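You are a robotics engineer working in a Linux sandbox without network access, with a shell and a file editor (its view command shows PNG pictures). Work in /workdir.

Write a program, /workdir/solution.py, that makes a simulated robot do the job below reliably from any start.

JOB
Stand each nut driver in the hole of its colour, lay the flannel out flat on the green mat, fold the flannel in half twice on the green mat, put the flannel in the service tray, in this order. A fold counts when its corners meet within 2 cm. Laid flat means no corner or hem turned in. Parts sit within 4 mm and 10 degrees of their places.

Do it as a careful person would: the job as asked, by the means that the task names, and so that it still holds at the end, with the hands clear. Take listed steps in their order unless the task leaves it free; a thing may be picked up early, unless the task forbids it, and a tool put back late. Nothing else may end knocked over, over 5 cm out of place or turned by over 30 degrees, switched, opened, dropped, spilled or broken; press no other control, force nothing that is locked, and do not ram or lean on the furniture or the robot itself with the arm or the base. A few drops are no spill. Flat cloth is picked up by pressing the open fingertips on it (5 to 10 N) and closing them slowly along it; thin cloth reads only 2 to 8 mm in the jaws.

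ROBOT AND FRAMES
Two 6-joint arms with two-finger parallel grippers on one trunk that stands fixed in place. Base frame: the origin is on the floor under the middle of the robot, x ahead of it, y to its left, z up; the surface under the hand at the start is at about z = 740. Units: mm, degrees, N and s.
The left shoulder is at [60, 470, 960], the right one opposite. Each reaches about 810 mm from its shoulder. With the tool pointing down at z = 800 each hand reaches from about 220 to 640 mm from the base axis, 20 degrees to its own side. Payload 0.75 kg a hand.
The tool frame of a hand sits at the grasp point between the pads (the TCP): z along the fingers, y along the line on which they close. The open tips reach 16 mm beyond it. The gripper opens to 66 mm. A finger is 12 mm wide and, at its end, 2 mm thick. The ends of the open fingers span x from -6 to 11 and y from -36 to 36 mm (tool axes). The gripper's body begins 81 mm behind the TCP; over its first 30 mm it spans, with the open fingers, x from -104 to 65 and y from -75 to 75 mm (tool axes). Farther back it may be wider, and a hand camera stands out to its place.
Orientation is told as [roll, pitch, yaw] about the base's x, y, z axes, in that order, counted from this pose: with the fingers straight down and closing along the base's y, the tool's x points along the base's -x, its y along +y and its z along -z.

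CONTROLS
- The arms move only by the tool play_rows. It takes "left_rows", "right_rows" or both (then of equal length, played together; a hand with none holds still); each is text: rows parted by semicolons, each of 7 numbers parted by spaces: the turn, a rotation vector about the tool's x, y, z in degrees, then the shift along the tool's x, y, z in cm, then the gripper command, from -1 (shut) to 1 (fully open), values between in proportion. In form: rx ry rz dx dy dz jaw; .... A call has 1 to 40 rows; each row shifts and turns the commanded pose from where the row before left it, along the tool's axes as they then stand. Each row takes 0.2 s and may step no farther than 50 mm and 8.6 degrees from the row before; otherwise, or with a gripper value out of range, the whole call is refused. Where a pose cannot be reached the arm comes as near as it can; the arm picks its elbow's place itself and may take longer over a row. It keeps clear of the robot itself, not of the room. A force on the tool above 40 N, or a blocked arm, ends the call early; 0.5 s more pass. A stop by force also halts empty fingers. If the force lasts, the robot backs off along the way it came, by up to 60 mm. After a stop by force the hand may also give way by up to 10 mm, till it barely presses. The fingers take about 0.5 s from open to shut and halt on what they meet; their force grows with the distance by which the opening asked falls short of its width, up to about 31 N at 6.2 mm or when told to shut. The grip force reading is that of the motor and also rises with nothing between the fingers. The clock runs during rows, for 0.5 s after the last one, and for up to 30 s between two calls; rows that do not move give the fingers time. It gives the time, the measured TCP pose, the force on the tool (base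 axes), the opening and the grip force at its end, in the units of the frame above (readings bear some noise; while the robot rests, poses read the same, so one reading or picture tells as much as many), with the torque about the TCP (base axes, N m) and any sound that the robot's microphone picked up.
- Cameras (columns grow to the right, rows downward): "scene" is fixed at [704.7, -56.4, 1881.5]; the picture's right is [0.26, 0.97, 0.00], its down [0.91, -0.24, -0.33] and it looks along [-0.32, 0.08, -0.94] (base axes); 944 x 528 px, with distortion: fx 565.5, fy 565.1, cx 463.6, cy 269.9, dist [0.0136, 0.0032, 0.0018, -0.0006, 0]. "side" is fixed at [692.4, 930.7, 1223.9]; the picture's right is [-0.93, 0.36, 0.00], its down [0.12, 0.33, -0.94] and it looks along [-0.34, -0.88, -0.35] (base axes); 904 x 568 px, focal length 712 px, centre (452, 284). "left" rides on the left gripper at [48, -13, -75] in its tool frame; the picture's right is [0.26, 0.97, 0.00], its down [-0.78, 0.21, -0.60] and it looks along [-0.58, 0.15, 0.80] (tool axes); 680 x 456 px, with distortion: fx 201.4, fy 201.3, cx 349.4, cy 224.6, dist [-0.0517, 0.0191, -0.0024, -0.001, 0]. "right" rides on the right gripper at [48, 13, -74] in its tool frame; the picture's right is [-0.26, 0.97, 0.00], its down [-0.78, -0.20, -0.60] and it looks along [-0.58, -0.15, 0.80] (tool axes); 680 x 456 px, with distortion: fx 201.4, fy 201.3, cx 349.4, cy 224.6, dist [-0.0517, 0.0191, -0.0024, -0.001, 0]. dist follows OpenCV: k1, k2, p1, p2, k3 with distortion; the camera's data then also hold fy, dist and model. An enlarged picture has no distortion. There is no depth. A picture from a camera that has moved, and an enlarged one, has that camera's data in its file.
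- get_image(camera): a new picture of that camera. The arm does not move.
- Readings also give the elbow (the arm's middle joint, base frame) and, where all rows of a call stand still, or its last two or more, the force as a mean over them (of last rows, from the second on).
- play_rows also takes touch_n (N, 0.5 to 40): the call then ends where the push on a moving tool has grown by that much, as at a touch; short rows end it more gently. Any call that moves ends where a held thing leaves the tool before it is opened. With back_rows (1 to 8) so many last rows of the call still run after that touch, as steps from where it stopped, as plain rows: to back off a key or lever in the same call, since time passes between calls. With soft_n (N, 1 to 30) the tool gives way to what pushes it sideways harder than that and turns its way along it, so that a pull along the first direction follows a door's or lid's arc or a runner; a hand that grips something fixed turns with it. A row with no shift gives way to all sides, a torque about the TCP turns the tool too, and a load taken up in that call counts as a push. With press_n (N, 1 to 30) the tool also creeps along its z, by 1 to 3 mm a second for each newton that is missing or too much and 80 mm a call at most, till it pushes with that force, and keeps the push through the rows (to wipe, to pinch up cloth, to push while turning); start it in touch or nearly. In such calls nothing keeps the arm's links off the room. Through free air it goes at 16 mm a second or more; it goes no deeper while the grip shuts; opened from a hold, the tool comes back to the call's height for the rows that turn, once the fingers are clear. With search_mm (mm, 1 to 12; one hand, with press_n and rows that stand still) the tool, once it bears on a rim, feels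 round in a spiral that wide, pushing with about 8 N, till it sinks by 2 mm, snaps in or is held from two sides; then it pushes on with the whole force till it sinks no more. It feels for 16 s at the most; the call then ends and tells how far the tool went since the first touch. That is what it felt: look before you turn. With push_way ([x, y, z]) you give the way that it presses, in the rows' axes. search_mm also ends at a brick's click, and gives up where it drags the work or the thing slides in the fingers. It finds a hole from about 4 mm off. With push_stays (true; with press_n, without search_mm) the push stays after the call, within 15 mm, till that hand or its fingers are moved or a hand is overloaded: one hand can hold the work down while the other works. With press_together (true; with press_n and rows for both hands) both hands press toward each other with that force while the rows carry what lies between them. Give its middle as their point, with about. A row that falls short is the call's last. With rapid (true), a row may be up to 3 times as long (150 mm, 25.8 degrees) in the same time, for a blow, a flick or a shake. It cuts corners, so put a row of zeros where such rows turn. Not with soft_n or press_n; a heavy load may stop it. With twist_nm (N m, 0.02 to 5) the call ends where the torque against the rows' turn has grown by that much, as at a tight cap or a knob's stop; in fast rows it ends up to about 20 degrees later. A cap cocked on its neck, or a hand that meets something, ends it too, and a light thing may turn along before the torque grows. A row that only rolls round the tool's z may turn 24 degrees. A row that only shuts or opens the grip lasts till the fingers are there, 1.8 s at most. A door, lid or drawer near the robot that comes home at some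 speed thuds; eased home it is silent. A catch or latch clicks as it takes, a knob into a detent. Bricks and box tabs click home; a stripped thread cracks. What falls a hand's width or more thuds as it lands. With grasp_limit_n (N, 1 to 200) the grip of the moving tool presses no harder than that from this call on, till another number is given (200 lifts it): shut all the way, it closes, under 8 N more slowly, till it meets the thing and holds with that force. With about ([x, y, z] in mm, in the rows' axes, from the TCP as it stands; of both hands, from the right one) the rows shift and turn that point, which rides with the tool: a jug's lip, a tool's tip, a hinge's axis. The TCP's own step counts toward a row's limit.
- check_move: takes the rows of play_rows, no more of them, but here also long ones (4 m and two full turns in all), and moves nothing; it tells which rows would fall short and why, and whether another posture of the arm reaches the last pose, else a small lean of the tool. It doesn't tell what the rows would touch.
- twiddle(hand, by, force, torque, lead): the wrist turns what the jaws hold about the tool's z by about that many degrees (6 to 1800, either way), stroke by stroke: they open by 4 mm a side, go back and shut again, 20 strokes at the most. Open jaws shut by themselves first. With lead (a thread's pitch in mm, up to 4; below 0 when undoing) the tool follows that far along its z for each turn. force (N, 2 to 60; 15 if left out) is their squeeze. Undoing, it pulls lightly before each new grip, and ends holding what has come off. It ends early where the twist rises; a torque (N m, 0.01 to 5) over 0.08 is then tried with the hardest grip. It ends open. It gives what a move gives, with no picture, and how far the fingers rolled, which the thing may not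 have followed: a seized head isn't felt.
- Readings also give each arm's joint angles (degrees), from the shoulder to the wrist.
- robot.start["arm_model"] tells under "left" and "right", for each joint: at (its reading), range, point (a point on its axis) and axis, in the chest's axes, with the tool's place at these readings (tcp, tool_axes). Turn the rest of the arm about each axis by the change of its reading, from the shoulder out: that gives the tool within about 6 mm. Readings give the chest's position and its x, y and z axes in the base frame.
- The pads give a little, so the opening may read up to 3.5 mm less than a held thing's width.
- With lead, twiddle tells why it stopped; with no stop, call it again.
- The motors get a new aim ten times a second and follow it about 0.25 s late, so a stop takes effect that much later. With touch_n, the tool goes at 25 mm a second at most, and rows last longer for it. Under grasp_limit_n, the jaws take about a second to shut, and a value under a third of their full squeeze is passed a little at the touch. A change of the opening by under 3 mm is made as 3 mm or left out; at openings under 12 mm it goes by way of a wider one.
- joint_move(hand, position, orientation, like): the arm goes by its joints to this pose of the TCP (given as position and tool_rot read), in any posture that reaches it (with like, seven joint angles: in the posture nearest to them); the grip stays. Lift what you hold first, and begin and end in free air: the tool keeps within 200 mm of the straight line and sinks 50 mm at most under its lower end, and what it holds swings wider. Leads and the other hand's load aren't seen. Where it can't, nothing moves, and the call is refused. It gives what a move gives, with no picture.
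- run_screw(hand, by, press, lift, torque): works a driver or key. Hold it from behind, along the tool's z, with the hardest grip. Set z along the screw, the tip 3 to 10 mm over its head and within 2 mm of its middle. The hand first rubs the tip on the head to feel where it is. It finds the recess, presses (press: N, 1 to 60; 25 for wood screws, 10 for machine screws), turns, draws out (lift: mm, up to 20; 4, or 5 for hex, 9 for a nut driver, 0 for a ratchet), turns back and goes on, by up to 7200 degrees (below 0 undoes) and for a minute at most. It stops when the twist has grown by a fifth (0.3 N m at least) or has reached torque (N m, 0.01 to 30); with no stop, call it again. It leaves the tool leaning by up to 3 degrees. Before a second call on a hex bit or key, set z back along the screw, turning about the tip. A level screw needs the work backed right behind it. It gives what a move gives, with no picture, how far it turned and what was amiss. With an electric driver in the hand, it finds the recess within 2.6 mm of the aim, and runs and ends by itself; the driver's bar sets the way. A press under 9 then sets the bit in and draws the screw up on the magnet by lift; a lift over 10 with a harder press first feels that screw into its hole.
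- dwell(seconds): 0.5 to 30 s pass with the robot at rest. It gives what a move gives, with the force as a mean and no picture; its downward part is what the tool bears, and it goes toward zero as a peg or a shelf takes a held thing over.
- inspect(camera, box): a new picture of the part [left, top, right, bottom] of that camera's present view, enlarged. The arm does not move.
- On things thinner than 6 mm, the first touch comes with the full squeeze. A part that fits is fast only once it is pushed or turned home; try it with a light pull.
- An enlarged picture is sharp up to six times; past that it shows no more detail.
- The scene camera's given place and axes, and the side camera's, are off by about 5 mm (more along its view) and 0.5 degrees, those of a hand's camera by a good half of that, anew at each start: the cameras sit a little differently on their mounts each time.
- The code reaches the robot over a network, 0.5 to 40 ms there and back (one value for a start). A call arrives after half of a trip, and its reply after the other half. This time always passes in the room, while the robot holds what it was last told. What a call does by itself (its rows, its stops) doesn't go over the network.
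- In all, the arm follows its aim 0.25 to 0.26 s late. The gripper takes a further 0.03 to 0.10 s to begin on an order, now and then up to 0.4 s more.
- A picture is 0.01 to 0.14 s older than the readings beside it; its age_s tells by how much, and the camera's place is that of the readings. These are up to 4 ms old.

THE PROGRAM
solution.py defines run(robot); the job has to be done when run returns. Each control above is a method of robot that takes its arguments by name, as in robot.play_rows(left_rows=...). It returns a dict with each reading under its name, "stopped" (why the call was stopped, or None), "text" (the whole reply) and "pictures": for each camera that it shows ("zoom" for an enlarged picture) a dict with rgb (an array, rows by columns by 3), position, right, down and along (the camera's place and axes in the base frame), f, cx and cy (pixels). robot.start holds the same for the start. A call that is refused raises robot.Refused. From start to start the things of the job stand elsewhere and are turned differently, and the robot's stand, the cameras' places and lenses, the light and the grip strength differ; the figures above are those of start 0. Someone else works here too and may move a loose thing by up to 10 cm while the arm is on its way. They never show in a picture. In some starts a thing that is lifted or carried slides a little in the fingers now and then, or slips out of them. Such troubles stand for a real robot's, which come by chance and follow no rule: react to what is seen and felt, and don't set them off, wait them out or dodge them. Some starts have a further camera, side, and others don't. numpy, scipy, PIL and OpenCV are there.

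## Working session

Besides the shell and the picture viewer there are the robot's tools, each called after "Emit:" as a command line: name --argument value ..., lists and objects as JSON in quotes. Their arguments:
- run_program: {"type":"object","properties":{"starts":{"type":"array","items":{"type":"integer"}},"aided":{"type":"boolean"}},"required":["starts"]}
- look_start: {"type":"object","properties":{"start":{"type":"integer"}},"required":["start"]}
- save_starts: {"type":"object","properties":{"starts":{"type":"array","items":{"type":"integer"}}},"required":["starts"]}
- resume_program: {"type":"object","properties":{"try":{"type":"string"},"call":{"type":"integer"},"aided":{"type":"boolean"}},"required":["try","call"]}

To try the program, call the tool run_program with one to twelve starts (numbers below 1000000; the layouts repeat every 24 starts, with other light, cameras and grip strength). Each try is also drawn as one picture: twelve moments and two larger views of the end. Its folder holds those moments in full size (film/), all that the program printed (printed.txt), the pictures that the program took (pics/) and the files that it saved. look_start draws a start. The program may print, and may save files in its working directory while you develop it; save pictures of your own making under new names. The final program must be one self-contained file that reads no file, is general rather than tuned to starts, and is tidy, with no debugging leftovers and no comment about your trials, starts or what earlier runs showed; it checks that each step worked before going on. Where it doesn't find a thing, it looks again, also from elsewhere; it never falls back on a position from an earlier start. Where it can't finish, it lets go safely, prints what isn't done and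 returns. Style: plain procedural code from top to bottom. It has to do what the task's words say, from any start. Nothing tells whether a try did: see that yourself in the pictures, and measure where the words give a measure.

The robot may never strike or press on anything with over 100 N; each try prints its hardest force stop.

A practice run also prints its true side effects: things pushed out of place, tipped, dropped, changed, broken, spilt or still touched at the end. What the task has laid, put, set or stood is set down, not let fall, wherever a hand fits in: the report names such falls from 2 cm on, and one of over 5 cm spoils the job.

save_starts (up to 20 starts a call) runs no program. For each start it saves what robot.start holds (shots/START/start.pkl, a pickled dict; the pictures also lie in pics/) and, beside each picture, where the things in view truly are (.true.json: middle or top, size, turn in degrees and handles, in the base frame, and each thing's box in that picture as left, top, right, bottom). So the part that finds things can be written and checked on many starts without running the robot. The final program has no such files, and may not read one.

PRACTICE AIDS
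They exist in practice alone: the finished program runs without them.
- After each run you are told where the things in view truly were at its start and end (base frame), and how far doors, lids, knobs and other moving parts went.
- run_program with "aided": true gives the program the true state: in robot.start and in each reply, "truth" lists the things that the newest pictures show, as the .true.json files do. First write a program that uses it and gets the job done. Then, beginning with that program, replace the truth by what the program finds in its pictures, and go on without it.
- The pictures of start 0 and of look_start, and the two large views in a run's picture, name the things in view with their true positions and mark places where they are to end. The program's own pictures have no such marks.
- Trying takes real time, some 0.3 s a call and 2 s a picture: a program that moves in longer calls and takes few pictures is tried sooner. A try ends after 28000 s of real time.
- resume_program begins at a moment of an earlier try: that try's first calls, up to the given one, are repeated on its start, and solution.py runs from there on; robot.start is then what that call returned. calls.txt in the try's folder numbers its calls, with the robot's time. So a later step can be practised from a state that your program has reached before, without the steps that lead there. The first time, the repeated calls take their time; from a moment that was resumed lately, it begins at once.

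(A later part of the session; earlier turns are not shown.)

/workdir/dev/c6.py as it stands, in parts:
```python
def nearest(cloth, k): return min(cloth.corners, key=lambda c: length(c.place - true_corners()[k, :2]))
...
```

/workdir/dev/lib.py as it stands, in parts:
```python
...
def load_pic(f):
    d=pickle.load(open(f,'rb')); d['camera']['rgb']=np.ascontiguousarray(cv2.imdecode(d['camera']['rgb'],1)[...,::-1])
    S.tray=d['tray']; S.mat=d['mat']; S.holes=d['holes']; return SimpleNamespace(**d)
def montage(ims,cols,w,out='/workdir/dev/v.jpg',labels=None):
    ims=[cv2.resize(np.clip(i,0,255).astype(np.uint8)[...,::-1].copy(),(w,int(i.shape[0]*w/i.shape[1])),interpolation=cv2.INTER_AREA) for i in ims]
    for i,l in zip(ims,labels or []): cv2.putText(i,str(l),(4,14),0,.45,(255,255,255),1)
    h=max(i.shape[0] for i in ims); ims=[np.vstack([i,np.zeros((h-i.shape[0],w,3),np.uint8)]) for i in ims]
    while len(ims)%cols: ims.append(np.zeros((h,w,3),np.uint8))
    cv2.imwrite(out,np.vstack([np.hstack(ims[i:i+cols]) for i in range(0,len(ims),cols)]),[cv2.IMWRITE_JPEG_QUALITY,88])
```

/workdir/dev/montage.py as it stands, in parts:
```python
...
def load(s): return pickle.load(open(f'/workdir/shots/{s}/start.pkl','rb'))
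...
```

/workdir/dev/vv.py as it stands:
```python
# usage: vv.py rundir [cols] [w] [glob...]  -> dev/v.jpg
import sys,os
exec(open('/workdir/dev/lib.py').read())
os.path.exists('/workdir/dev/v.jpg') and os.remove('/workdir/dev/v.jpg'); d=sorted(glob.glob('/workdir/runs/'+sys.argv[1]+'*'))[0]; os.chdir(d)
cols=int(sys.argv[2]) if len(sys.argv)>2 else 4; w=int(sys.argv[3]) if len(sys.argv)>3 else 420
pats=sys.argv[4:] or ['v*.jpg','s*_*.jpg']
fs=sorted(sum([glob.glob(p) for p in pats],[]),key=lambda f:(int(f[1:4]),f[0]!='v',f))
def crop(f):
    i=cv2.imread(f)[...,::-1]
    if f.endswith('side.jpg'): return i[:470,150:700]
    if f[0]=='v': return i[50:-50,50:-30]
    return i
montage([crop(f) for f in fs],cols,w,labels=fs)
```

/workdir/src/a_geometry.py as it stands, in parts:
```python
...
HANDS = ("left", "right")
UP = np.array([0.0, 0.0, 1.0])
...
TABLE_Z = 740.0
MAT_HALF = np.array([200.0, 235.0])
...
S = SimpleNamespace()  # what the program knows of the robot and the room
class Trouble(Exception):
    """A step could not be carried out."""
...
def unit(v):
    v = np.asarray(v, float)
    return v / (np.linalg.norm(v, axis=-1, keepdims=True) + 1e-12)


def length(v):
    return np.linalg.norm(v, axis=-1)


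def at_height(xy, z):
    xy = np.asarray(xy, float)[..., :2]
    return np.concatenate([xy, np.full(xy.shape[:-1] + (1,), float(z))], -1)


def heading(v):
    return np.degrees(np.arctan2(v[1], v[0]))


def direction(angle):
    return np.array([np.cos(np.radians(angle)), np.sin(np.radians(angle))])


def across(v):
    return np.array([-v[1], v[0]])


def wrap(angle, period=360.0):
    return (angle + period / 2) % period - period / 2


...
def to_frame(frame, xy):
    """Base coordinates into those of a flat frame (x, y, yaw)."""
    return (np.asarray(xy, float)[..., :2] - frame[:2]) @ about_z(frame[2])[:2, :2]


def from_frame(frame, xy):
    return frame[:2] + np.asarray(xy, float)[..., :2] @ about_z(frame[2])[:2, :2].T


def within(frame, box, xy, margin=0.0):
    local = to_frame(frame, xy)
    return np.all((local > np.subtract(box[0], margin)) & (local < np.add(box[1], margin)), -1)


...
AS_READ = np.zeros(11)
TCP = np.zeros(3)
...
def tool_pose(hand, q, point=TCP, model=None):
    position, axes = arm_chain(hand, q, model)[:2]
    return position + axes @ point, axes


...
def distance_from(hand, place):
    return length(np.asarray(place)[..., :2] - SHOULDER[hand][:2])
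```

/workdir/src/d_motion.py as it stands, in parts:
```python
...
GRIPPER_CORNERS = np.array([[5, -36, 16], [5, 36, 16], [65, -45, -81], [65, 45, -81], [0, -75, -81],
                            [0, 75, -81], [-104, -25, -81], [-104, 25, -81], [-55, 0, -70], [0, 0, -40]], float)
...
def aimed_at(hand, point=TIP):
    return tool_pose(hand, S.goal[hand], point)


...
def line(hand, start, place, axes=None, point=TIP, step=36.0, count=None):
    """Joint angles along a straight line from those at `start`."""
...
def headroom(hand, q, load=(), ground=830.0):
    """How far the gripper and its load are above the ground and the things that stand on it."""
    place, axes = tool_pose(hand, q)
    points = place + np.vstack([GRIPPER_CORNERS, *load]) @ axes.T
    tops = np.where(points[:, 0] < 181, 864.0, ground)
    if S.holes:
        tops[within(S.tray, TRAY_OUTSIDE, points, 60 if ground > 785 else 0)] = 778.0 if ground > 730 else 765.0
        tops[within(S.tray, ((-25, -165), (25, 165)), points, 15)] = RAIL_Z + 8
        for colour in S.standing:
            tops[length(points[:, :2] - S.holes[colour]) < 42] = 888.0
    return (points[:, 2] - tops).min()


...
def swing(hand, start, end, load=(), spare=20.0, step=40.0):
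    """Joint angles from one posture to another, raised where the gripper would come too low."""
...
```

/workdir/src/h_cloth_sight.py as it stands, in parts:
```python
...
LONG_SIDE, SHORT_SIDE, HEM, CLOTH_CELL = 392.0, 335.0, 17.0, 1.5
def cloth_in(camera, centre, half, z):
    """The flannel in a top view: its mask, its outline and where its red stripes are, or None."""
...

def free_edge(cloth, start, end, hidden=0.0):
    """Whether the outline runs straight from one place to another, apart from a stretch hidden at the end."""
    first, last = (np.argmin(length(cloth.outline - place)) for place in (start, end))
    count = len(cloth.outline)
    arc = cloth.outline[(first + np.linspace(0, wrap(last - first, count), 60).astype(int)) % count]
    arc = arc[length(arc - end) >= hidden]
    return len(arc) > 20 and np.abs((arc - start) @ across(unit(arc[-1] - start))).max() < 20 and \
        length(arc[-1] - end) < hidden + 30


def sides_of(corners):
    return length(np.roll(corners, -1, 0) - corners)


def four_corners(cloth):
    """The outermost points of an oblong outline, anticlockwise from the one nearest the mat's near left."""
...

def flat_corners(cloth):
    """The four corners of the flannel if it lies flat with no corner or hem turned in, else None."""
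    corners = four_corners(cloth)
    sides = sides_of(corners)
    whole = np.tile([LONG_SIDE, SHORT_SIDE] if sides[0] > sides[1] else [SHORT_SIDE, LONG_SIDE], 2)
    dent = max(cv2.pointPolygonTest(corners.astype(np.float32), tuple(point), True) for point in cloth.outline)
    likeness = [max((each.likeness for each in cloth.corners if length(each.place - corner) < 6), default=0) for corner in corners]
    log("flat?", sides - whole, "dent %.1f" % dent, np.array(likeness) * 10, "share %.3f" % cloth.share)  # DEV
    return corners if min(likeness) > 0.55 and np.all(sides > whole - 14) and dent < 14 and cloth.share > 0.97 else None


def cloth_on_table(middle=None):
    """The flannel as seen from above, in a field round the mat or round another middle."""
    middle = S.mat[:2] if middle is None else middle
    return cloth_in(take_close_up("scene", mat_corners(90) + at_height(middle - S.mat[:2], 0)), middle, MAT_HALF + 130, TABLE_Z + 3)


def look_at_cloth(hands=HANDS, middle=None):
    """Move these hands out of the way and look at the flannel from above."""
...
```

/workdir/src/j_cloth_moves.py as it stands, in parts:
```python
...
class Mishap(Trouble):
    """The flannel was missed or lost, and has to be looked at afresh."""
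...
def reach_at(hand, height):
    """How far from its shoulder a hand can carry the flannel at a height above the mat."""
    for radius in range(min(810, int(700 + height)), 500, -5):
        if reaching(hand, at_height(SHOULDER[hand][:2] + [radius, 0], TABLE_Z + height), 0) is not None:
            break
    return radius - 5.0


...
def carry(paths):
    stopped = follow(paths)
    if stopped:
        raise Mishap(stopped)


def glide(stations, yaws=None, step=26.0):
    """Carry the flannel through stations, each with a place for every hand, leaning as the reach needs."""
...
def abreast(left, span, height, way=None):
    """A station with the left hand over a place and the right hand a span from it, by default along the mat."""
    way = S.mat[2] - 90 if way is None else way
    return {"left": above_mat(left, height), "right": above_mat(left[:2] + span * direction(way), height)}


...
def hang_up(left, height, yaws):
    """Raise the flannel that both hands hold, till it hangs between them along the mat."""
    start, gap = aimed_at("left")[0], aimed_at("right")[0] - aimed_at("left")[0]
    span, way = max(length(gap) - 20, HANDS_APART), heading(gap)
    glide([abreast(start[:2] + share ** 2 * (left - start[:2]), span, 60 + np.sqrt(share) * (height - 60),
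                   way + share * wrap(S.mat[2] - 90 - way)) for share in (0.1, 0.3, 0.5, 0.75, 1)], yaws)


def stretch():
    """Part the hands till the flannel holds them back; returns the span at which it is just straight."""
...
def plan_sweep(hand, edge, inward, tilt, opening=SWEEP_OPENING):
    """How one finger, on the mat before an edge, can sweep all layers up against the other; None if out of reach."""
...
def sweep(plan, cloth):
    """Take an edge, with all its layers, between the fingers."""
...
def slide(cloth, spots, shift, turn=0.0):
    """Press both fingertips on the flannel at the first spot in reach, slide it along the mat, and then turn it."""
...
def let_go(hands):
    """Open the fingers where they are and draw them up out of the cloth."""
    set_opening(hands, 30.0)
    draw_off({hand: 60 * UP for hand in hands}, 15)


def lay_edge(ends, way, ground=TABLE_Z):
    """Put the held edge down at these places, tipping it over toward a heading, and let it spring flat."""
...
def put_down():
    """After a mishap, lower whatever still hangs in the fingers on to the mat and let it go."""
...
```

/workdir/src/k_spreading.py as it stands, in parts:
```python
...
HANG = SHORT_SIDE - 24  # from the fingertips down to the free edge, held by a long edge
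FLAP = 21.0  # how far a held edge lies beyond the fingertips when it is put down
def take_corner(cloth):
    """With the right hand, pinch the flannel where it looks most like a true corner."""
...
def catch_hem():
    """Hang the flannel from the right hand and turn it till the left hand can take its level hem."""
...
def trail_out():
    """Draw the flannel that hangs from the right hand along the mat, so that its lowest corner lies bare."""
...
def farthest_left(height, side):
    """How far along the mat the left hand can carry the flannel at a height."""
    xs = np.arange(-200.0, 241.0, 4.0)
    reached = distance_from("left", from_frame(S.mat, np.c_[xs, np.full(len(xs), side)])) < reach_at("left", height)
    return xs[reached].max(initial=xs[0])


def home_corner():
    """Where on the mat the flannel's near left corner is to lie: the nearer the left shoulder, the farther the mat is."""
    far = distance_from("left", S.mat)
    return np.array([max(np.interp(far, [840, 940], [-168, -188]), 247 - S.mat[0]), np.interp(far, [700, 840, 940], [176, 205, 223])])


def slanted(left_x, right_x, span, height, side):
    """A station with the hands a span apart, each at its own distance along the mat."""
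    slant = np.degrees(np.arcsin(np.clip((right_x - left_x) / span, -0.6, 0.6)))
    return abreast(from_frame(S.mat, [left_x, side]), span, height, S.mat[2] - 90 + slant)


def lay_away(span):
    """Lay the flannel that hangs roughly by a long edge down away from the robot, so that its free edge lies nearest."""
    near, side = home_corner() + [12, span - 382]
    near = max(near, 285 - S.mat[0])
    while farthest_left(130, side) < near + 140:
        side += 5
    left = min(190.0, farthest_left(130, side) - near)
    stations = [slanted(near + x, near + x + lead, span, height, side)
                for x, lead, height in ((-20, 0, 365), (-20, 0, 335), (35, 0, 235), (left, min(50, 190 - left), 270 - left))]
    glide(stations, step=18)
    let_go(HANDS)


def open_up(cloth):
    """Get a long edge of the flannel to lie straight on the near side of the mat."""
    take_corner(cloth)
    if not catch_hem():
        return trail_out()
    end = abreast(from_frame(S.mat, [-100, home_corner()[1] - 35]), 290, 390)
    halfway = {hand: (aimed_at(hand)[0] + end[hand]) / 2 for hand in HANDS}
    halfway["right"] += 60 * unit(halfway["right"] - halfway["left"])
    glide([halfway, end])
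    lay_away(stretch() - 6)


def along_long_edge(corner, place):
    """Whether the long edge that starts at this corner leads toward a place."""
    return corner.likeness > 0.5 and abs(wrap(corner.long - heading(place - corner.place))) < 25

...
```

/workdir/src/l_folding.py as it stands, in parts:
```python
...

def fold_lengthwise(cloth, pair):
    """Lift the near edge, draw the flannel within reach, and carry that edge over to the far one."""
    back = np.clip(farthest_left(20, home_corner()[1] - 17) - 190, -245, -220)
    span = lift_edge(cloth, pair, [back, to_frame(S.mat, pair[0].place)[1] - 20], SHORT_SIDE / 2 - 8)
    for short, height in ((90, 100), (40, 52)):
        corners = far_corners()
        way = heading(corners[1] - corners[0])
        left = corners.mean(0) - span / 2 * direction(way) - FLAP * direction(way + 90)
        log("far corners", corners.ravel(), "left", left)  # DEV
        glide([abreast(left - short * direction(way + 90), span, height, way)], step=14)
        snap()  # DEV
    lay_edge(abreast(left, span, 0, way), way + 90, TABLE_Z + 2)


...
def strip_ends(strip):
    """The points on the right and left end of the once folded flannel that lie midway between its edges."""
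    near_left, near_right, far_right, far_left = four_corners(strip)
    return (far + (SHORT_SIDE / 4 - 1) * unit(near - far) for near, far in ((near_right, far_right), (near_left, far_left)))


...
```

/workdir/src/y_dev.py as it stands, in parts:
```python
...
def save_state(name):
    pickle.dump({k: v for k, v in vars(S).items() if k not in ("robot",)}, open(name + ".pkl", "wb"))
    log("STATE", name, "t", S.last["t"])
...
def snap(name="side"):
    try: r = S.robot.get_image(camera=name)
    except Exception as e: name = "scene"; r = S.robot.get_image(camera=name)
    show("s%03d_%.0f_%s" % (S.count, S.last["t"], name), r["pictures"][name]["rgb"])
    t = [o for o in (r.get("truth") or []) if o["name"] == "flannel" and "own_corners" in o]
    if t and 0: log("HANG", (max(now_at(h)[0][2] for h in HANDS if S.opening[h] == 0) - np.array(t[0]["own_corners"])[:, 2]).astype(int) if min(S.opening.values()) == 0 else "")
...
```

View /workdir/dev/v.jpg

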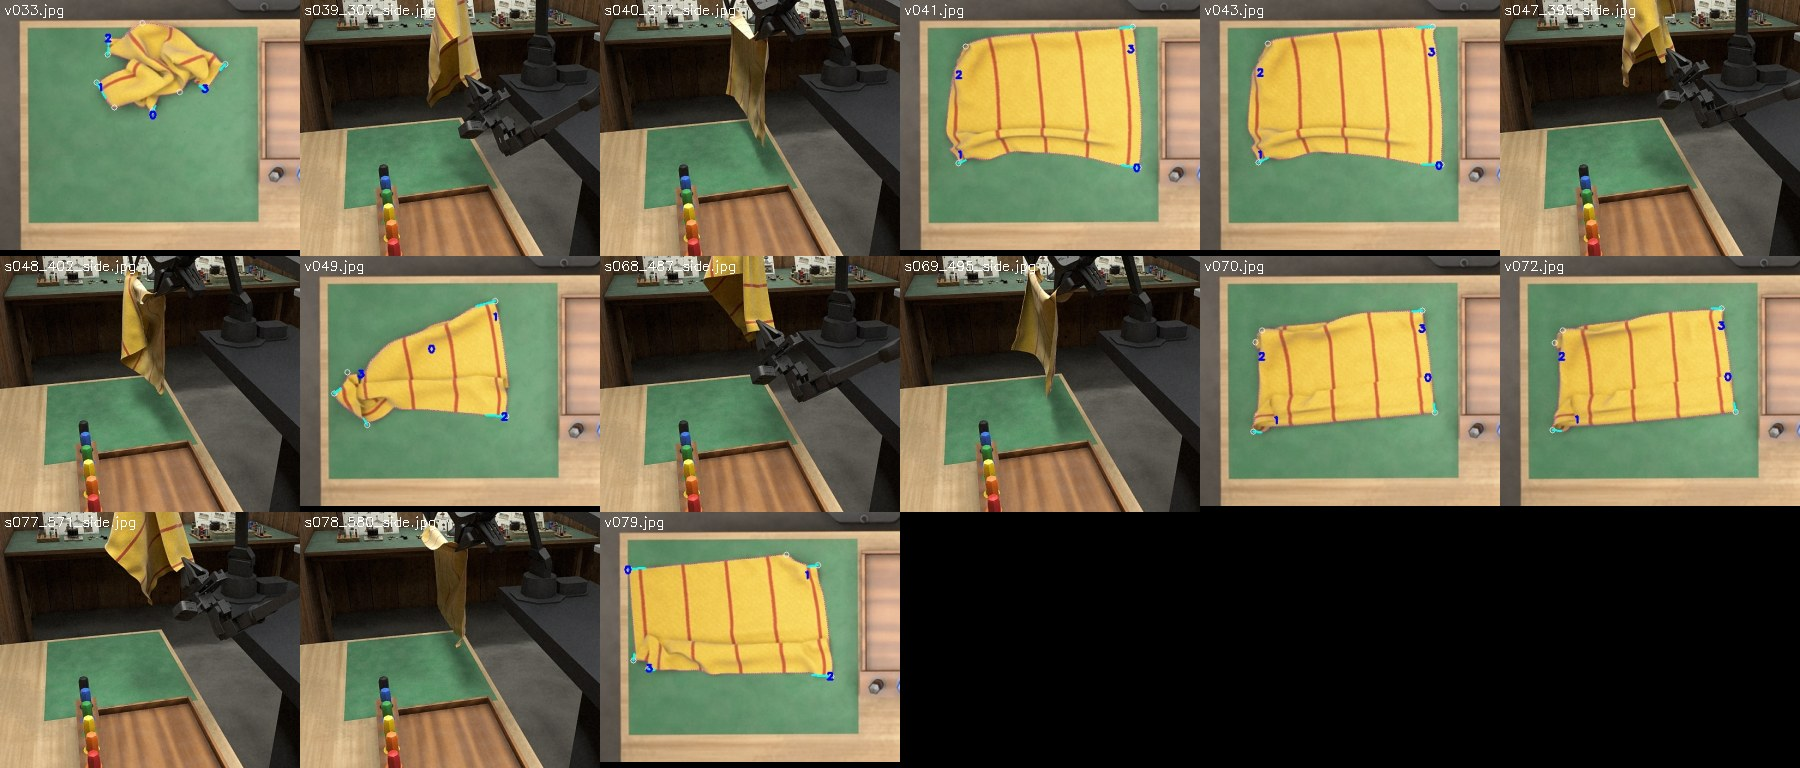

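```bash
cd /workdir; nproc; cat dev/lib.py | head -30; cat > dev/t40.py <<'E'
exec(open('/workdir/dev/lib.py').read())
vars(S).update(pickle.load(open('/workdir/runs/048_start10/stood.pkl','rb')))
print([ (h,reach_at('left',h)) for h in (12,20,50,100,130,200,320,380)])
for k,(x,y) in {0:(440,-128),1:(490,-178),2:(440,-328),3:(490,-78),5:(540,-178),6:(440,-228),7:(590,-178),10:(490,-378),14:(390,22),18:(490,-278),20:(440,-278)}.items():
    S.mat=np.array([x,y,0.]); hc=home_corner(); near,side=hc+[FLAP,-22]
    far=farthest_left(HANG+10,side)
    print(k,'dist %.0f'%distance_from('left',S.mat),'home',hc,'far',far,'feed %.0f'%(near+HANG-far),'low far',farthest_left(20,hc[1]-17),'rightdist %.0f'%distance_from('right',from_frame(S.mat,[near,side-361])))
E
python3 dev/t40.py
```

```text
2
import glob, json, sys
import os; os.path.exists("/workdir/dev/v.jpg") and os.remove("/workdir/dev/v.jpg")
for f in sorted(glob.glob('/workdir/src/[a-y]_*.py')): exec(compile(open(f).read(), f, 'exec'))
np.set_printoptions(precision=1, suppress=True, linewidth=200)
def read_pose0(r,h): return np.array(r[h+'_position'],float), Rotation.from_euler('xyz',r[h+'_tool_rot'],degrees=True).as_matrix()@FINGERS_DOWN
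def blank(st):
    S.offset={h:np.zeros(6) for h in HANDS}; S.mount={n:np.zeros(6) for n in HANDS+('scene',)}
    S.scene_place=st['pictures']['scene']['position']; S.tray=None; S.work_centre=np.array([450.,0]); S.holes={}
    S.lens_place={}
    for h in HANDS:
        p,R=read_pose0(st,h); S.lens_place[h]=R.T@(st['pictures'][h]['position']-p)
def truth_of(s):
    tj=json.load(open(f'/workdir/shots/{s}/pics/000_scene.true.json'))['things']
    T=np.array([o for o in tj if o['name']=='service tray' and 'centre' in o][0]['centre']); return T,np.array([T[0]+27,T[1]-410,740.])
def blank(st):
    class R: start=st
    begin(R)

def load_pic(f):
    d=pickle.load(open(f,'rb')); d['camera']['rgb']=np.ascontiguousarray(cv2.imdecode(d['camera']['rgb'],1)[...,::-1])
    S.tray=d['tray']; S.mat=d['mat']; S.holes=d['holes']; return SimpleNamespace(**d)
def montage(ims,cols,w,out='/workdir/dev/v.jpg',labels=None):
    ims=[cv2.resize(np.clip(i,0,255).astype(np.uint8)[...,::-1].copy(),(w,int(i.shape[0]*w/i.shape[1])),interpolation=cv2.INTER_AREA) for i in ims]
    for i,l in zip(ims,labels or []): cv2.putText(i,str(l),(4,14),0,.45,(255,255,255),1)
    h=max(i.shape[0] for i in ims); ims=[np.vstack([i,np.zeros((h-i.shape[0],w,3),np.uint8)]) for i in ims]
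    while len(ims)%cols: ims.append(np.zeros((h,w,3),np.uint8))
    cv2.imwrite(out,np.vstack([np.hstack(ims[i:i+cols]) for i in range(0,len(ims),cols)]),[cv2.IMWRITE_JPEG_QUALITY,88])
[(12, 707.0), (20, 715.0), (50, 745.0), (100, 780.0), (130, 790.0), (200, 800.0), (320, 795.0), (380, 785.0)]
0 dist 709 home [-168.   177.8] far 240.0 feed -76 low far 184.0 rightdist 270
1 dist 778 home [-168.   192.1] far 204.0 feed -40 low far 104.0 rightdist 301
2 dist 884 home [-176.8  212.9] far 132.0 feed 23 low far 4.0 rightdist 226
3 dist 697 home [-168.  176.] far 240.0 feed -76 low far 168.0 rightdist 338
5 dist 806 home [-168.  198.] far 156.0 feed 8 low far 60.0 rightdist 350
6 dist 795 home [-168.   195.6] far 216.0 feed -52 low far 108.0 rightdist 239
7 dist 837 home [-168.   204.4] far 112.0 feed 52 low far 16.0 rightdist 399
10 dist 951 home [-188.  223.] far 28.0 feed 116 low far -116.0 rightdist 272
14 dist 556 home [-143.  176.] far 240.0 feed -51 low far 240.0 rightdist 353
18 dist 863 home [-172.6  209.1] far 132.0 feed 27 low far 16.0 rightdist 279
20 dist 839 home [-168.   204.8] far 176.0 feed -12 low far 64.0 rightdist 233
```

```bash
cd /workdir; set -f; for s in 2 10; do python3 dev/vv.py 048_start$s 9 210; cp dev/v.jpg dev/v_$s.jpg; done; python3 -c "
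import cv2,numpy as np
cv2.imwrite('dev/v.jpg',np.vstack([cv2.imread('dev/v_%d.jpg'%s) for s in (2,10)]))"; grep -a "stop\|force\|reach" runs/048_start2/log.txt | grep -a -v "TEXT" | cut -c1-260 | tail
```

```text
[ 580  409.4] n8 {'press_n': 7.0} | r [ 275.7 -412.8  741.2] e[ 2.6 -0.1 -0.8] q[ 14  12 148   2  20  27] F[0 0 5] w13.8 g5 stopped in row 5 (right hand): the held thing left the tool; the commanded pose is now the measured one
[ 830  521.3] n11 {'press_n': 7.0} | r [ 271.2 -475.4  740.5] e[-14.3   1.2  -0.5] q[  0  10 154  -2  12 -74] F[ 5 -1  0] w13.0 g1 stopped in row 7 (right hand): the force on the tool passed its limit at 40 N (the readings are from after the stop); the command
MISHAP out of reach
```

View /workdir/dev/v.jpg

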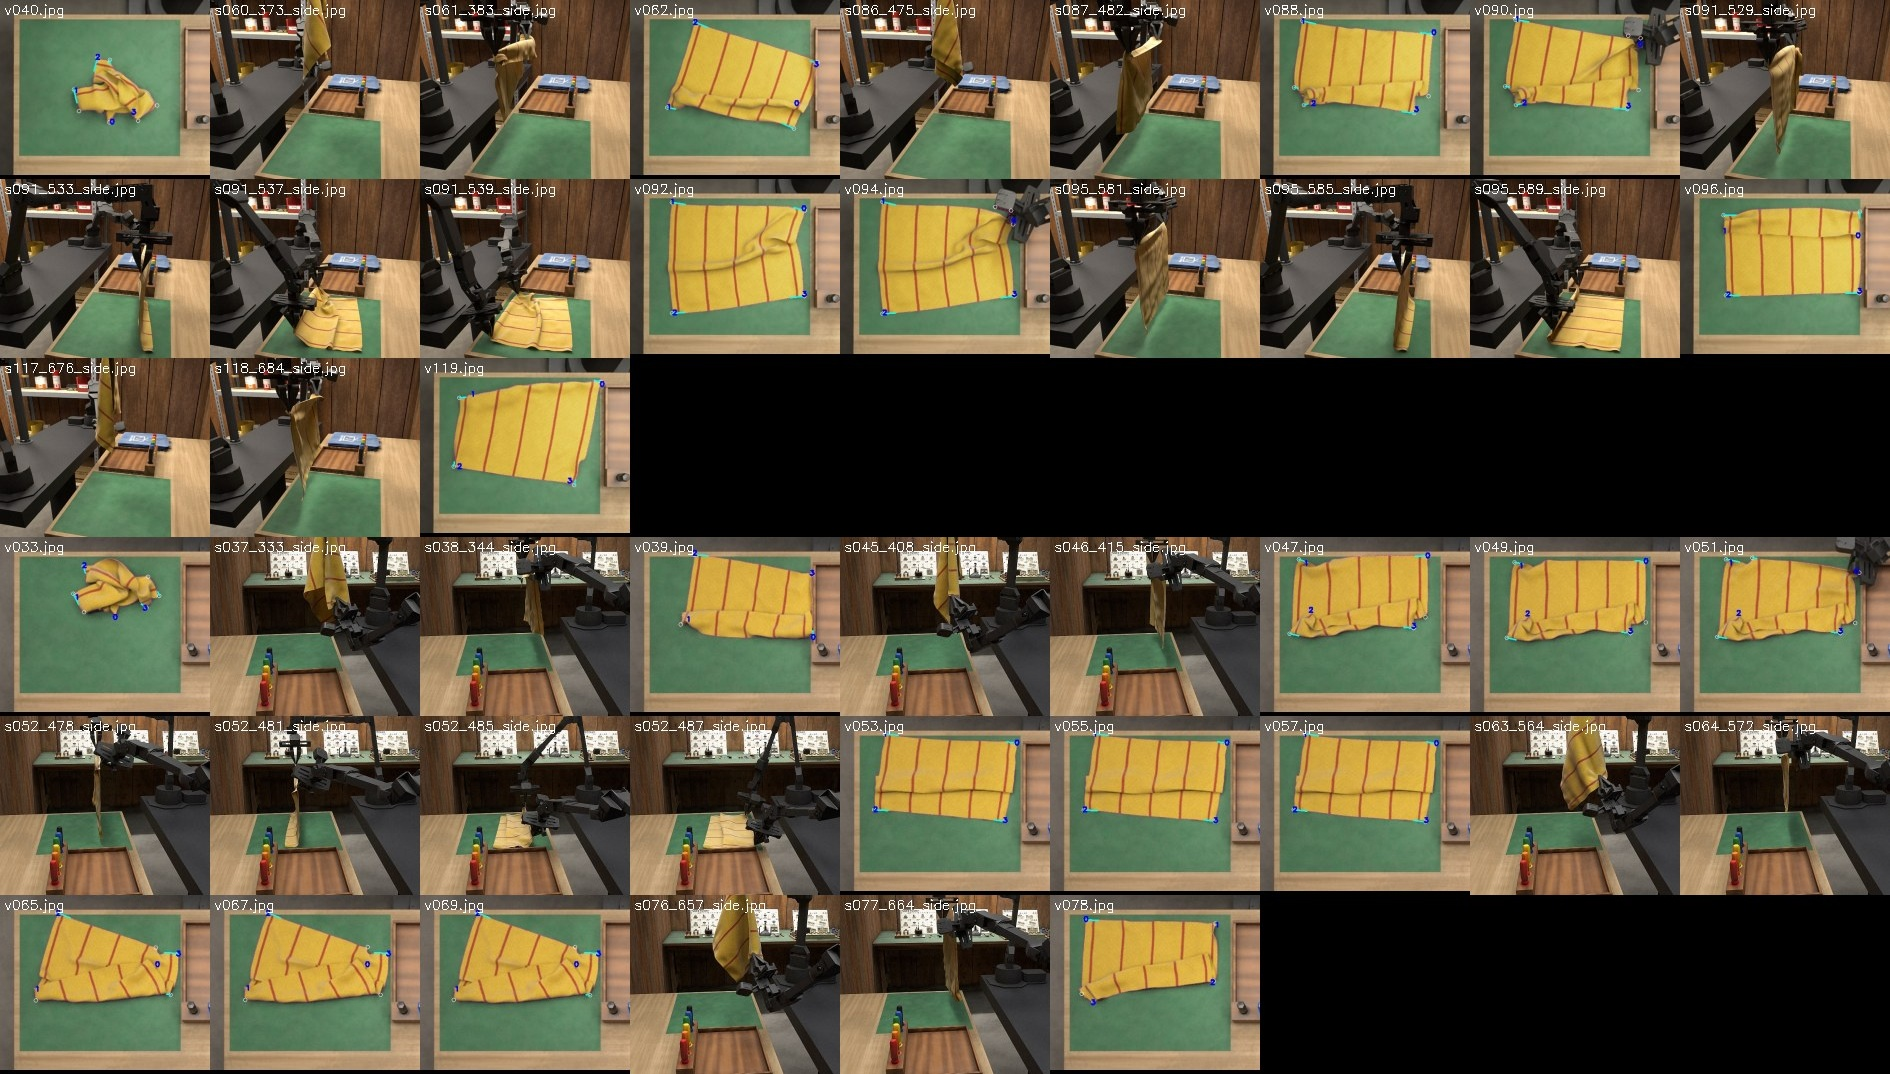

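```bash
cd /workdir
cat > dev/t41.py <<'E'
exec(open('/workdir/dev/lib.py').read())
def log(*a): print(*a)
ims=[]
for f in sys.argv[1:]:
    f=glob.glob('/workdir/runs/'+f+'*')[0]; d=load_pic(f); c=cloth_in(d.camera,S.mat[:2],MAT_HALF+130,TABLE_Z+3)
    print(f,[(*k.place.round().astype(int).tolist(),int(k.angle),round(float(k.likeness),2)) for k in c.corners]); flat_corners(c)
    print([np.array(o['own_corners']).astype(int).tolist() for o in d.truth if 'own_corners' in o and o['name']=='flannel'])
    im=c.view.copy(); cell=lambda p: tuple(int(round(v)) for v in ((np.asarray(p)[:2]-c.origin)/CLOTH_CELL)[::-1])
    for p in c.outline[::2]: cv2.circle(im,cell(p),0,(255,0,255),-1)
    ims.append(im[70:-70,70:-70])
montage(ims,len(ims),700)
E
grep -a "STATE round\|flat?" runs/048_start0/log.txt | head -8; grep -a "STATE round\|flat?" runs/048_start14/log.txt | head -12; python3 dev/t41.py 048_start0/c043 048_start14/c063
```

```text
STATE round32 t 263.7
flat? [-181.7 -271.6 -174.9 -245.9] dent 13.3 [0.  8.8 2.8 0. ] share 0.181
STATE round39 t 326.8
flat? [  -1.7 -147.5  -43.9  -85.8] dent 22.3 [ 9.1 10.   0.   9.7] share 0.596
STATE round43 t 381.4
flat? [ -5.9 -12.3   3.2  -3.1] dent 3.3 [ 0.   9.8 10.   9.7] share 1.001
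STATE round75 t 495.3
flat? [ -31.1 -250.9  -63.  -224.4] dent 1.6 [0. 3. 0. 0.] share 0.352
STATE round36 t 290.3
flat? [-214.8 -188.3 -190.1 -226.2] dent 25.4 [ 0.  10.   2.9  3. ] share 0.194
STATE round59 t 389.1
flat? [  -7.3 -125.6  -16.   -69. ] dent 14.3 [9.  9.9 5.8 4.7] share 0.698
STATE round63 t 445.8
flat? [-9.2  3.2 -4.8 -4.1] dent 6.6 [10.  10.  10.   9.1] share 0.991
STATE round65 t 467.3
flat? [-2.2  2.4 -4.2 -3.2] dent 7.0 [ 9.5 10.  10.   9.2] share 1.000
STATE round67 t 483.9
flat? [-3.7  2.3 -5.  -2.8] dent 6.0 [ 9.5 10.  10.   9.7] share 0.999
STATE round71 t 541.4
flat? [-7.5  1.9 -1.8  0.7] dent 6.6 [ 9.5 10.  10.  10. ] share 1.002
/workdir/runs/048_start0/c043_scenez.pkl [(277, -363, 102, 0.92), (601, -365, 101, 1.0), (607, 31, 98, 0.86), (268, 28, 125, 0.49)]
flat? [ -5.6 -11.1   3.4  -2.9] dent 3.0 [ 0.   9.2 10.   8.6] share 1.003
[[[605, 33, 741], [599, -361, 743], [273, -357, 741], [280, 27, 741]]]
/workdir/runs/048_start14/c063_scenez.pkl [(250, -196, 92, 1.0), (588, -205, 98, 1.0), (583, 182, 103, 0.93), (251, 188, 101, 0.88)]
flat? [-8.   2.4 -5.4 -3.1] dent 5.8 [ 8.8 10.  10.   9.3] share 0.993
[[[259, 189, 741], [257, -195, 745], [592, -204, 743], [586, 184, 741]]]
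```

View /workdir/dev/v.jpg

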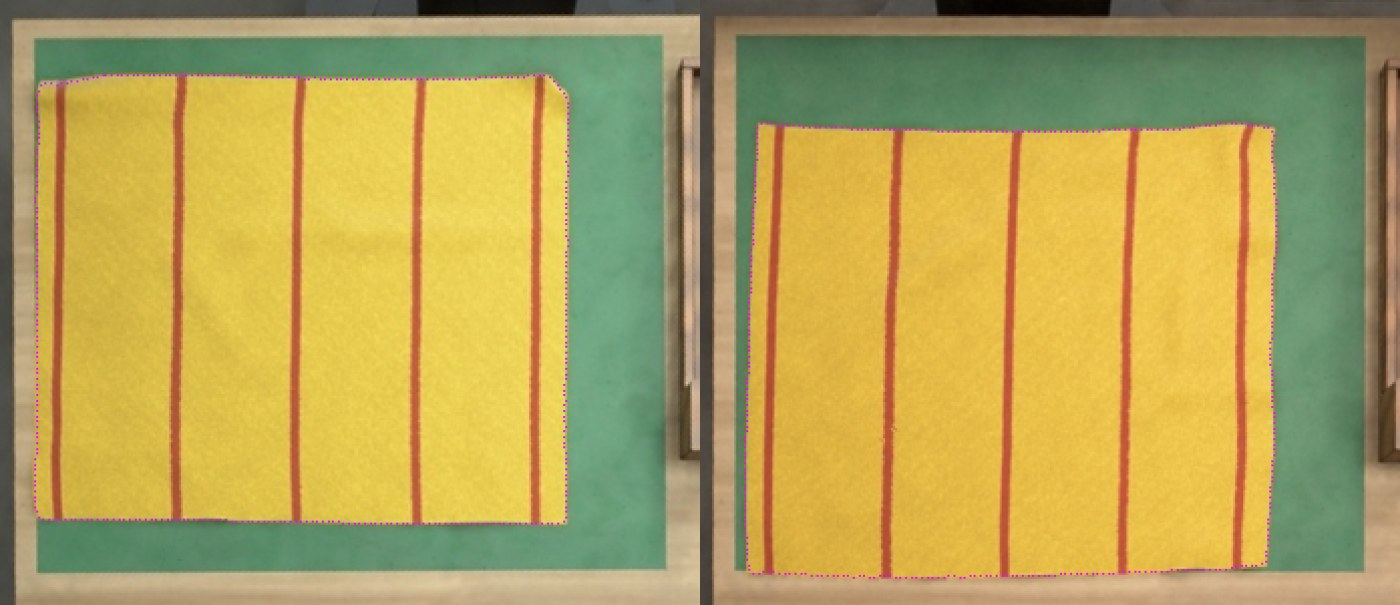

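```bash
cd /workdir; grep -a -B6 -A2 "MISHAP out of reach" runs/048_start2/log.txt | cut -c1-420; grep -a -B4 -A3 "passed its limit" runs/048_start2/log.txt | cut -c1-330 | head -12; grep -a "refused" runs/04[0-9]*/log.txt runs/03*/log.txt | cut -c1-260 | tail -5; sed -n 1,192p src/a_geometry.py | grep -n "^def \|^[A-Z_, ]* = " | cut -c1-150
```

```text
lay edge left [ 287.1 -138.   740. ] 12 [ 3.3 -2.1 -9.2]
lay edge right [ 286.3 -501.2  740. ] 0 [ 3.4 -0.  -9.4]
[ 987  591.1] n7  | l [ 285.5 -138.7  753.7] e[-1.6 -0.7  1.7] q[-75  65  40  20  59  13] F[-4 15  3] w2.2 g33 | r [ 288.1 -501.1  754.4] e[1.8 0.1 2.4] q[ -7   6 161   2  -5 -93] F[2 0 4] w1.5 g33 fell short
      TEXT right hand out of reach, approached as far as the arm can: row 7 (row 7: the arm would meet the robot's body; short by 4.0 mm and 1.0 degrees) left joints allow a turn about the tool's z of: [0.0, -180.0] right joints allow a turn about the tool's z of: [170.0, 0.0] stops so far: 1, the hardest at 40 N
[ 989  591.8] n0 {'joints': 1} | l [ 285.5 -138.9  753.8] e[-1.6 -0.9  1.8] q[-75  65  40  20  59  13] F[-4 15  3] w2.2 g33 
joint move refused it found no way there; nothing moved
MISHAP out of reach
[ 990  592.5] n0 {'joints': 1} | l [ 285.5 -138.8  753.8] e[-0.   0.1 -0. ] q[-75  65  40  20  59  12] F[-2  8  2] w2.2 g33 
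joint move refused it found no way there; nothing moved
[ 820  516.7] n1  | r [ 261.8 -474.9  784. ] e[-2.  -1.5 -1. ] q[  1  -4 155   0  25 -75] F[0 0 2] w44.5 g0 
[ 822  517.4] n1  | r [ 265.7 -474.7  785.2] e[ 1.9 -1.4  0.2] q[  1  -3 154   0  25 -75] F[-5  0  0] w44.5 g0 
   pic c091_scenez
[ 826  519.5] n7  | r [ 265.2 -474.5  744.3] e[ 1.5 -1.2  1.6] q[  0   8 155  -1  12 -75] F[2 1 4] w44.5 g0 
[ 830  521.3] n11 {'press_n': 7.0} | r [ 271.2 -475.4  740.5] e[-14.3   1.2  -0.5] q[  0  10 154  -2  12 -74] F[ 5 -1  0] w13.0 g1 stopped in row 7 (right hand): the force on the tool passed its limit at 40 N (the readings are from after the stop); the commanded pose is now the measured one
      TEXT right joints allow a turn about the tool's z of: [210.0, -60.0] stops so far: 1, the hardest at 40 N stopped in row 7 (right hand): the force on the tool passed its limit at 40 N (the readings are from after the stop); the commanded pose is now the measured one
grip right [ 263.8 -473.3] yaw 81 lean 0 at [ 271.2 -475.4  740.5] w 13.0 g 0.6
[ 833  522.6] n4  | r [ 268.8 -474.8  768.3] e[-2.4  0.6  2.8] q[  1   2 154  -1  20 -75] F[ 2 -1 -5] w1.5 g33 
[ 835  523.4] n0 {'joints': 1} | r [ 272.9 -475.4  771.7] e[1.7 0.1 6.2] q[  1   1 154  -1  20 -75] F[-2 -1 -5] w1.5 g33 
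runs/048_start14/log.txt:joint move refused it found no way there; nothing moved
runs/048_start2/log.txt:joint move refused it found no way there; nothing moved
runs/048_start2/log.txt:joint move refused it found no way there; nothing moved
15:HANDS = ("left", "right")
16:UP = np.array([0.0, 0.0, 1.0])
17:FINGERS_DOWN = np.diag([-1.0, 1.0, -1.0])
20:SHOULDER = {"left": np.array([60.0, 470.0, 960.0]), "right": np.array([60.0, -470.0, 960.0])}
21:JOINT_SIGN = {"left": np.array([-1, 1, 1, -1, 1, -1]), "right": np.ones(6)}
22:JOINT_LOW = np.array([-170.0, -100.0, 22.0, -171.0, -101.0, -171.0])
23:JOINT_HIGH = np.array([170.0, 68.6, 172.0, 171.0, 122.0, 171.0])
24:UPPER_ARM, FOREARM, WRIST = np.array([59.5, 0.0, 300.0]), 300.0, 199.75
25:TIP = np.array([5.0, 0.0, 16.0])  # between the fingertips, in the tool's axes
26:FULLY_OPEN = 66.0
29:TABLE_Z = 740.0
30:MAT_HALF = np.array([200.0, 235.0])
31:RAIL_Z, TRAY_FLOOR_Z = 798.0, 746.0
32:TRAY_OUTSIDE = ((-267.0, -165.0), (25.0, 165.0))
33:TRAY_INSIDE = ((-259.0, -157.0), (-25.0, 157.0))
34:HOLE_PITCH, RING_RADIUS = 52.0, 16.0
36:S = SimpleNamespace()  # what the program knows of the robot and the room
45:def unit(v):
50:def length(v):
54:def at_height(xy, z):
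59:def heading(v):
63:def direction(angle):
67:def across(v):
71:def wrap(angle, period=360.0):
75:def turned(vector):
79:def turn_of(axes):
83:def about_z(angle):
88:def about_y(angle):
93:def tool_axes(yaw, lean=0.0):
98:def to_frame(frame, xy):
103:def from_frame(frame, xy):
107:def within(frame, box, xy, margin=0.0):
116:AS_READ = np.zeros(11)
117:TCP = np.zeros(3)
120:def arm_chain(hand, q, model=None):
134:def tool_pose(hand, q, point=TCP, model=None):
139:def solve_near(hand, place, axes, near, point=TIP, freedom=8.0, model=None):
162:def postures(hand, place, axes, point=TIP, margin=0.0):
181:def other_hand(hand):
185:def bearing(hand, place):
189:def distance_from(hand, place):
```

```bash
cd /workdir; python3 - <<'E'
import re
p='src/k_spreading.py'; s=open(p).read()
a=s.index('def home_corner():')
new='''def home_corner():
    """Where on the mat the flannel's near left corner is to lie: the nearer the left shoulder, the farther the mat is."""
    far = distance_from("left", S.mat)
    return np.array([max(np.interp(far, [700, 860], [-168, -186]), 250 - S.mat[0]), np.interp(far, [720, 860], [196, 222])])


def lay_away(span, side, slant=0.0):
    """Lay the flannel that hangs roughly by a long edge down away from the robot, so that its free edge lies nearest."""
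    near = max(275 - S.mat[0], -180) - 3 * slant
    while farthest_left(130, side) < near + 190:
        side += 5
    run = min(235.0, farthest_left(130, side) - near)
    glide([abreast(from_frame(S.mat, [near + x, side]), span, height, S.mat[2] - 90 + slant)
           for x, height in ((-15, 365), (0, 345), (55, 305), (run, 335 - run))], step=18)
    let_go(HANDS)


def open_up(cloth):
    """Get a long edge of the flannel to lie on the near side of the mat."""
    take_corner(cloth)
    if not catch_hem():
        return trail_out()
    end = abreast(from_frame(S.mat, [-100, home_corner()[1] - 35]), 290, 390)
    halfway = {hand: (aimed_at(hand)[0] + end[hand]) / 2 for hand in HANDS}
    halfway["right"] += 60 * unit(halfway["right"] - halfway["left"])
    glide([halfway, end])
    span = stretch() - 6
    lay_away(span, home_corner()[1] + span - 382, 7.0)


def plan_hem_grip(hand, grip):
    return plan_sweep(hand, grip.place, grip.inward, 4.5)


def within_reach(cloth):
    """Slide the ends of the near side to where the hands can take them; returns how the flannel then lies."""
    for _ in range(4):
        grips = near_grips(cloth)
        if not grips:
            break
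        hand = next((hand for hand in HANDS if not plan_hem_grip(hand, grips[hand])), None)
        if hand is None:
            return cloth
        place = to_frame(S.mat, grips[hand].place)
        goal = [max(280 - S.mat[0], -175), home_corner()[1] - grips[hand].beyond if hand == "left" else place[1]]
        inward = unit(cloth.middle - grips[hand].place)
        slide(cloth, grips[hand].place + np.arange(40, 200, 5)[:, None] * inward, from_frame(S.mat, goal) - grips[hand].place)
        cloth = look_at_cloth()
    raise Mishap("the near side of the flannel is out of reach")


def take_hem(hand, cloth):
    """Take one end of the near side; returns where it was taken, and the hand's yaw against it."""
    for _ in range(4):
        cloth = cloth or look_at_cloth([hand])
        grip = near_grips(cloth).get(hand)
        plan = grip and plan_hem_grip(hand, grip)
        if not plan:
            break
        if sweep(plan, cloth):
            return grip, plan.yaw - grip.inward
        cloth = None
    raise Mishap("the %s hand could not take the hem" % hand)


def lift_edge(cloth, x, height):
    """Take the near side by its ends and stretch it in the air along the mat; returns the span, and where the left hand is."""
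    grip, left_yaw = take_hem("left", within_reach(cloth))
    right_yaw = take_hem("right", None)[1]
    side = home_corner()[1] - grip.beyond
    hang_up(from_frame(S.mat, [x, side]), height, {"left": S.mat[2] + left_yaw, "right": S.mat[2] + right_yaw})
    return stretch(), side


def fling(reach):
    """Rock the hanging flannel, and lower it just as its free edge swings this far out."""
    ahead = at_height(direction(S.mat[2]), 0)
    course = [-share * reach * ahead - drop * UP for share, drop in FLING]
    carry({hand: [line(hand, S.goal[hand], aimed_at(hand)[0] + shift)[-1] for shift in course] for hand in HANDS})


FLING = ((0, 0), (0, 0), (0, 0), (0.25, 0), (0.5, 0), (0.25, 0), (0, 0), (0, 30), (0.05, 70))


def lay_out(span, side):
    """Lay the flannel that hangs by a long edge flat toward the robot. Where the left arm is too short, it is swung out."""
    near = home_corner()[0] + FLAP
    station = lambda x, height: abreast(from_frame(S.mat, [x, side]), span, height)
    wanted = near + HANG + 25
    far = min(wanted, farthest_left(HANG + 10, side))
    glide([station(far, HANG + 30)])
    if wanted - far > 25:
        fling(wanted - far)
    else:
        glide([station(far - 5, HANG + 12), station(far - 45, HANG - 20)], step=18)
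    snap()  # DEV
    glide([station(near + 55, 58)], step=18)
    snap()  # DEV
    lay_edge(station(near, 0), S.mat[2] + 180)


def spread_flannel():
    """Get the flannel flat on the mat, a long edge toward the robot; returns how it lies."""
    regrips = 0
    for _ in range(20):
        cloth = look_at_cloth()
        save_state("round%d" % S.count)  # DEV
        if lies_flat(cloth):
            return cloth
        if S.last["t"] > getattr(S, "limit", 1e9): break  # DEV
        try:
            grips = near_grips(cloth)
            log("GRIPS", [(g.place, int(g.inward), int(g.beyond)) for g in grips.values()], grips and side_is_straight(cloth, grips))  # DEV
            if regrips < 5 and grips and side_is_straight(cloth, grips):
                regrips += 1
                whole = max(grip.beyond for grip in grips.values()) < 36 and regrips != 3
                log("DO", "lay_out" if whole else "lay_away")  # DEV
                (lay_out if whole else lay_away)(*lift_edge(cloth, -90, HANG + 50))
            else:
                regrips = 0
                log("DO open_up")  # DEV
                open_up(cloth)
        except Mishap as mishap:
            log("MISHAP", mishap)  # DEV
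            put_down()
    raise Trouble("the flannel could not be laid flat")


'''
open(p,'w').write(s[:a]+new)

p='src/h_cloth_sight.py'; s=open(p).read()
a=s.index('def free_edge('); b=s.index('def sides_of(')
s=s[:a]+'''def near_grips(cloth):
    """For each hand, the outermost spot where the side that faces the robot runs straight across the stripes."""
    slopes = np.gradient(ndimage.gaussian_filter(cloth.stripes, 1.5))
    along = S.mat[2] - 90 + wrap(np.angle(np.sum((slopes[0] + 1j * slopes[1]) ** 2), True) / 2 - S.mat[2] + 90, 180)
    chords = np.roll(cloth.outline, -7, 0) - cloth.outline
    before, after = np.roll(unit(chords), 7, 0), unit(chords)
    local = to_frame(np.array([0, 0, along]), cloth.outline)
    straight = np.minimum(before @ direction(along), after @ direction(along)) > np.cos(np.radians(24))
    if abs(wrap(along - S.mat[2] + 90)) > 40 or straight.sum() < 80:
        return {}
    spots = np.flatnonzero(straight & (np.abs(local[:, 1] - np.median(local[straight, 1])) < 45))
    grips = {}
    for hand, sign in zip(HANDS, (-1, 1)):
        i = spots[np.argmax(sign * local[spots, 0])]
        inner = cloth.outline[(i - 18 * sign) % len(local)]
        grips[hand] = SimpleNamespace(place=cloth.outline[i], index=i, beyond=np.max(sign * local[:, 0]) - sign * local[i, 0],
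                                      inward=wrap(heading(sign * (cloth.outline[i] - inner)) + 90))
    return grips


def side_is_straight(cloth, grips):
    """Whether the flannel lies broad, and its outline runs fairly straight from one grip to the other."""
    left, right = grips["left"], grips["right"]
    arc = np.roll(cloth.outline, -left.index, 0)[:(right.index - left.index) % len(cloth.outline) + 1]
    chord = right.place - left.place
    return cloth.share > 0.42 and length(chord) > 255 and np.abs((arc - left.place) @ across(unit(chord))).max() < 28


'''+s[b:]
a=s.index('def flat_corners('); b=s.index('def cloth_on_table(')
s=s[:a]+'''def lies_flat(cloth):
    """Whether the flannel lies on the mat with a long edge toward the robot, and no corner or hem turned in."""
    corners = four_corners(cloth)
    lack = np.tile([LONG_SIDE, SHORT_SIDE], 2) - sides_of(corners)
    dent = max(cv2.pointPolygonTest(corners.astype(np.float32), tuple(point), True) for point in cloth.outline)
    likeness = [max((each.likeness for each in cloth.corners if length(each.place - corner) < 6), default=0) for corner in corners]
    log("flat?", lack, "dent %.1f" % dent, np.array(likeness) * 10, "share %.3f" % cloth.share, "off %.0f" % (np.abs(to_frame(S.mat, corners)) - MAT_HALF).max())  # DEV
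    return min(likeness) > 0.55 and lack.max() < 14 and dent < 14 and cloth.share > 0.97 and \\
        within(S.mat, (-MAT_HALF, MAT_HALF), corners, 8).all()


'''+s[b:]
open(p,'w').write(s)

p='src/l_folding.py'; s=open(p).read()
s=s.replace('def fold_lengthwise(cloth, pair):','def fold_lengthwise(cloth):').replace('span = lift_edge(cloth, pair, [back, to_frame(S.mat, pair[0].place)[1] - 20], SHORT_SIDE / 2 - 8)','span = lift_edge(cloth, back, SHORT_SIDE / 2 - 8)[0]')
s=s.replace('(SHORT_SIDE / 4 - 1) * unit','getattr(S, "inset", 55.0) * unit')
open(p,'w').write(s)

p='src/d_motion.py'; s=open(p).read()
s=s.replace('''    place, axes = tool_pose(hand, q)
    points = place + np.vstack([GRIPPER_CORNERS, *load]) @ axes.T
    tops = np.where(points[:, 0] < 181, 864.0, ground)''','''    points, as_read = (place + np.vstack([GRIPPER_CORNERS, *load]) @ axes.T
                       for place, axes in (tool_pose(hand, q), tool_pose(hand, q, TCP, AS_READ)))
    tops = np.where(np.minimum(points[:, 0], as_read[:, 0]) < 182, 864.0, ground)''')
open(p,'w').write(s)
E
cat > dev/t42.py <<'E'
exec(open('/workdir/dev/lib.py').read())
def log(*a): pass
ims=[]
for f in sys.argv[1:]:
    f=glob.glob('/workdir/runs/'+f+'*.pkl')[0]; d=load_pic(f); c=cloth_in(d.camera,S.mat[:2],MAT_HALF+130,TABLE_Z+3)
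    g=near_grips(c); im=c.view.copy(); cell=lambda p: tuple(int(round(v)) for v in ((np.asarray(p)[:2]-c.origin)/CLOTH_CELL)[::-1])
    for k in g.values(): cv2.circle(im,cell(k.place),5,(255,0,255),2); cv2.line(im,cell(k.place),cell(k.place+40*direction(k.inward)),(0,0,255),2)
    ims.append((im[60:-100,60:-60],'%s %s'%(g and side_is_straight(c,g),[int(k.beyond) for k in g.values()])))
montage([i for i,_ in ims],6,300,labels=[l for _,l in ims])
E
python3 dev/t42.py 048_start7/c0{41,49,70,79} 048_start2/c0{62,88,90,92,96} 048_start2/c119 048_start10/c0{39,47,51,53,65,78} 048_start0/c0{39,43,75} 048_start14/c0{59,63} 048_start3/c0{38,48,56}
```

```text
(no output)
```

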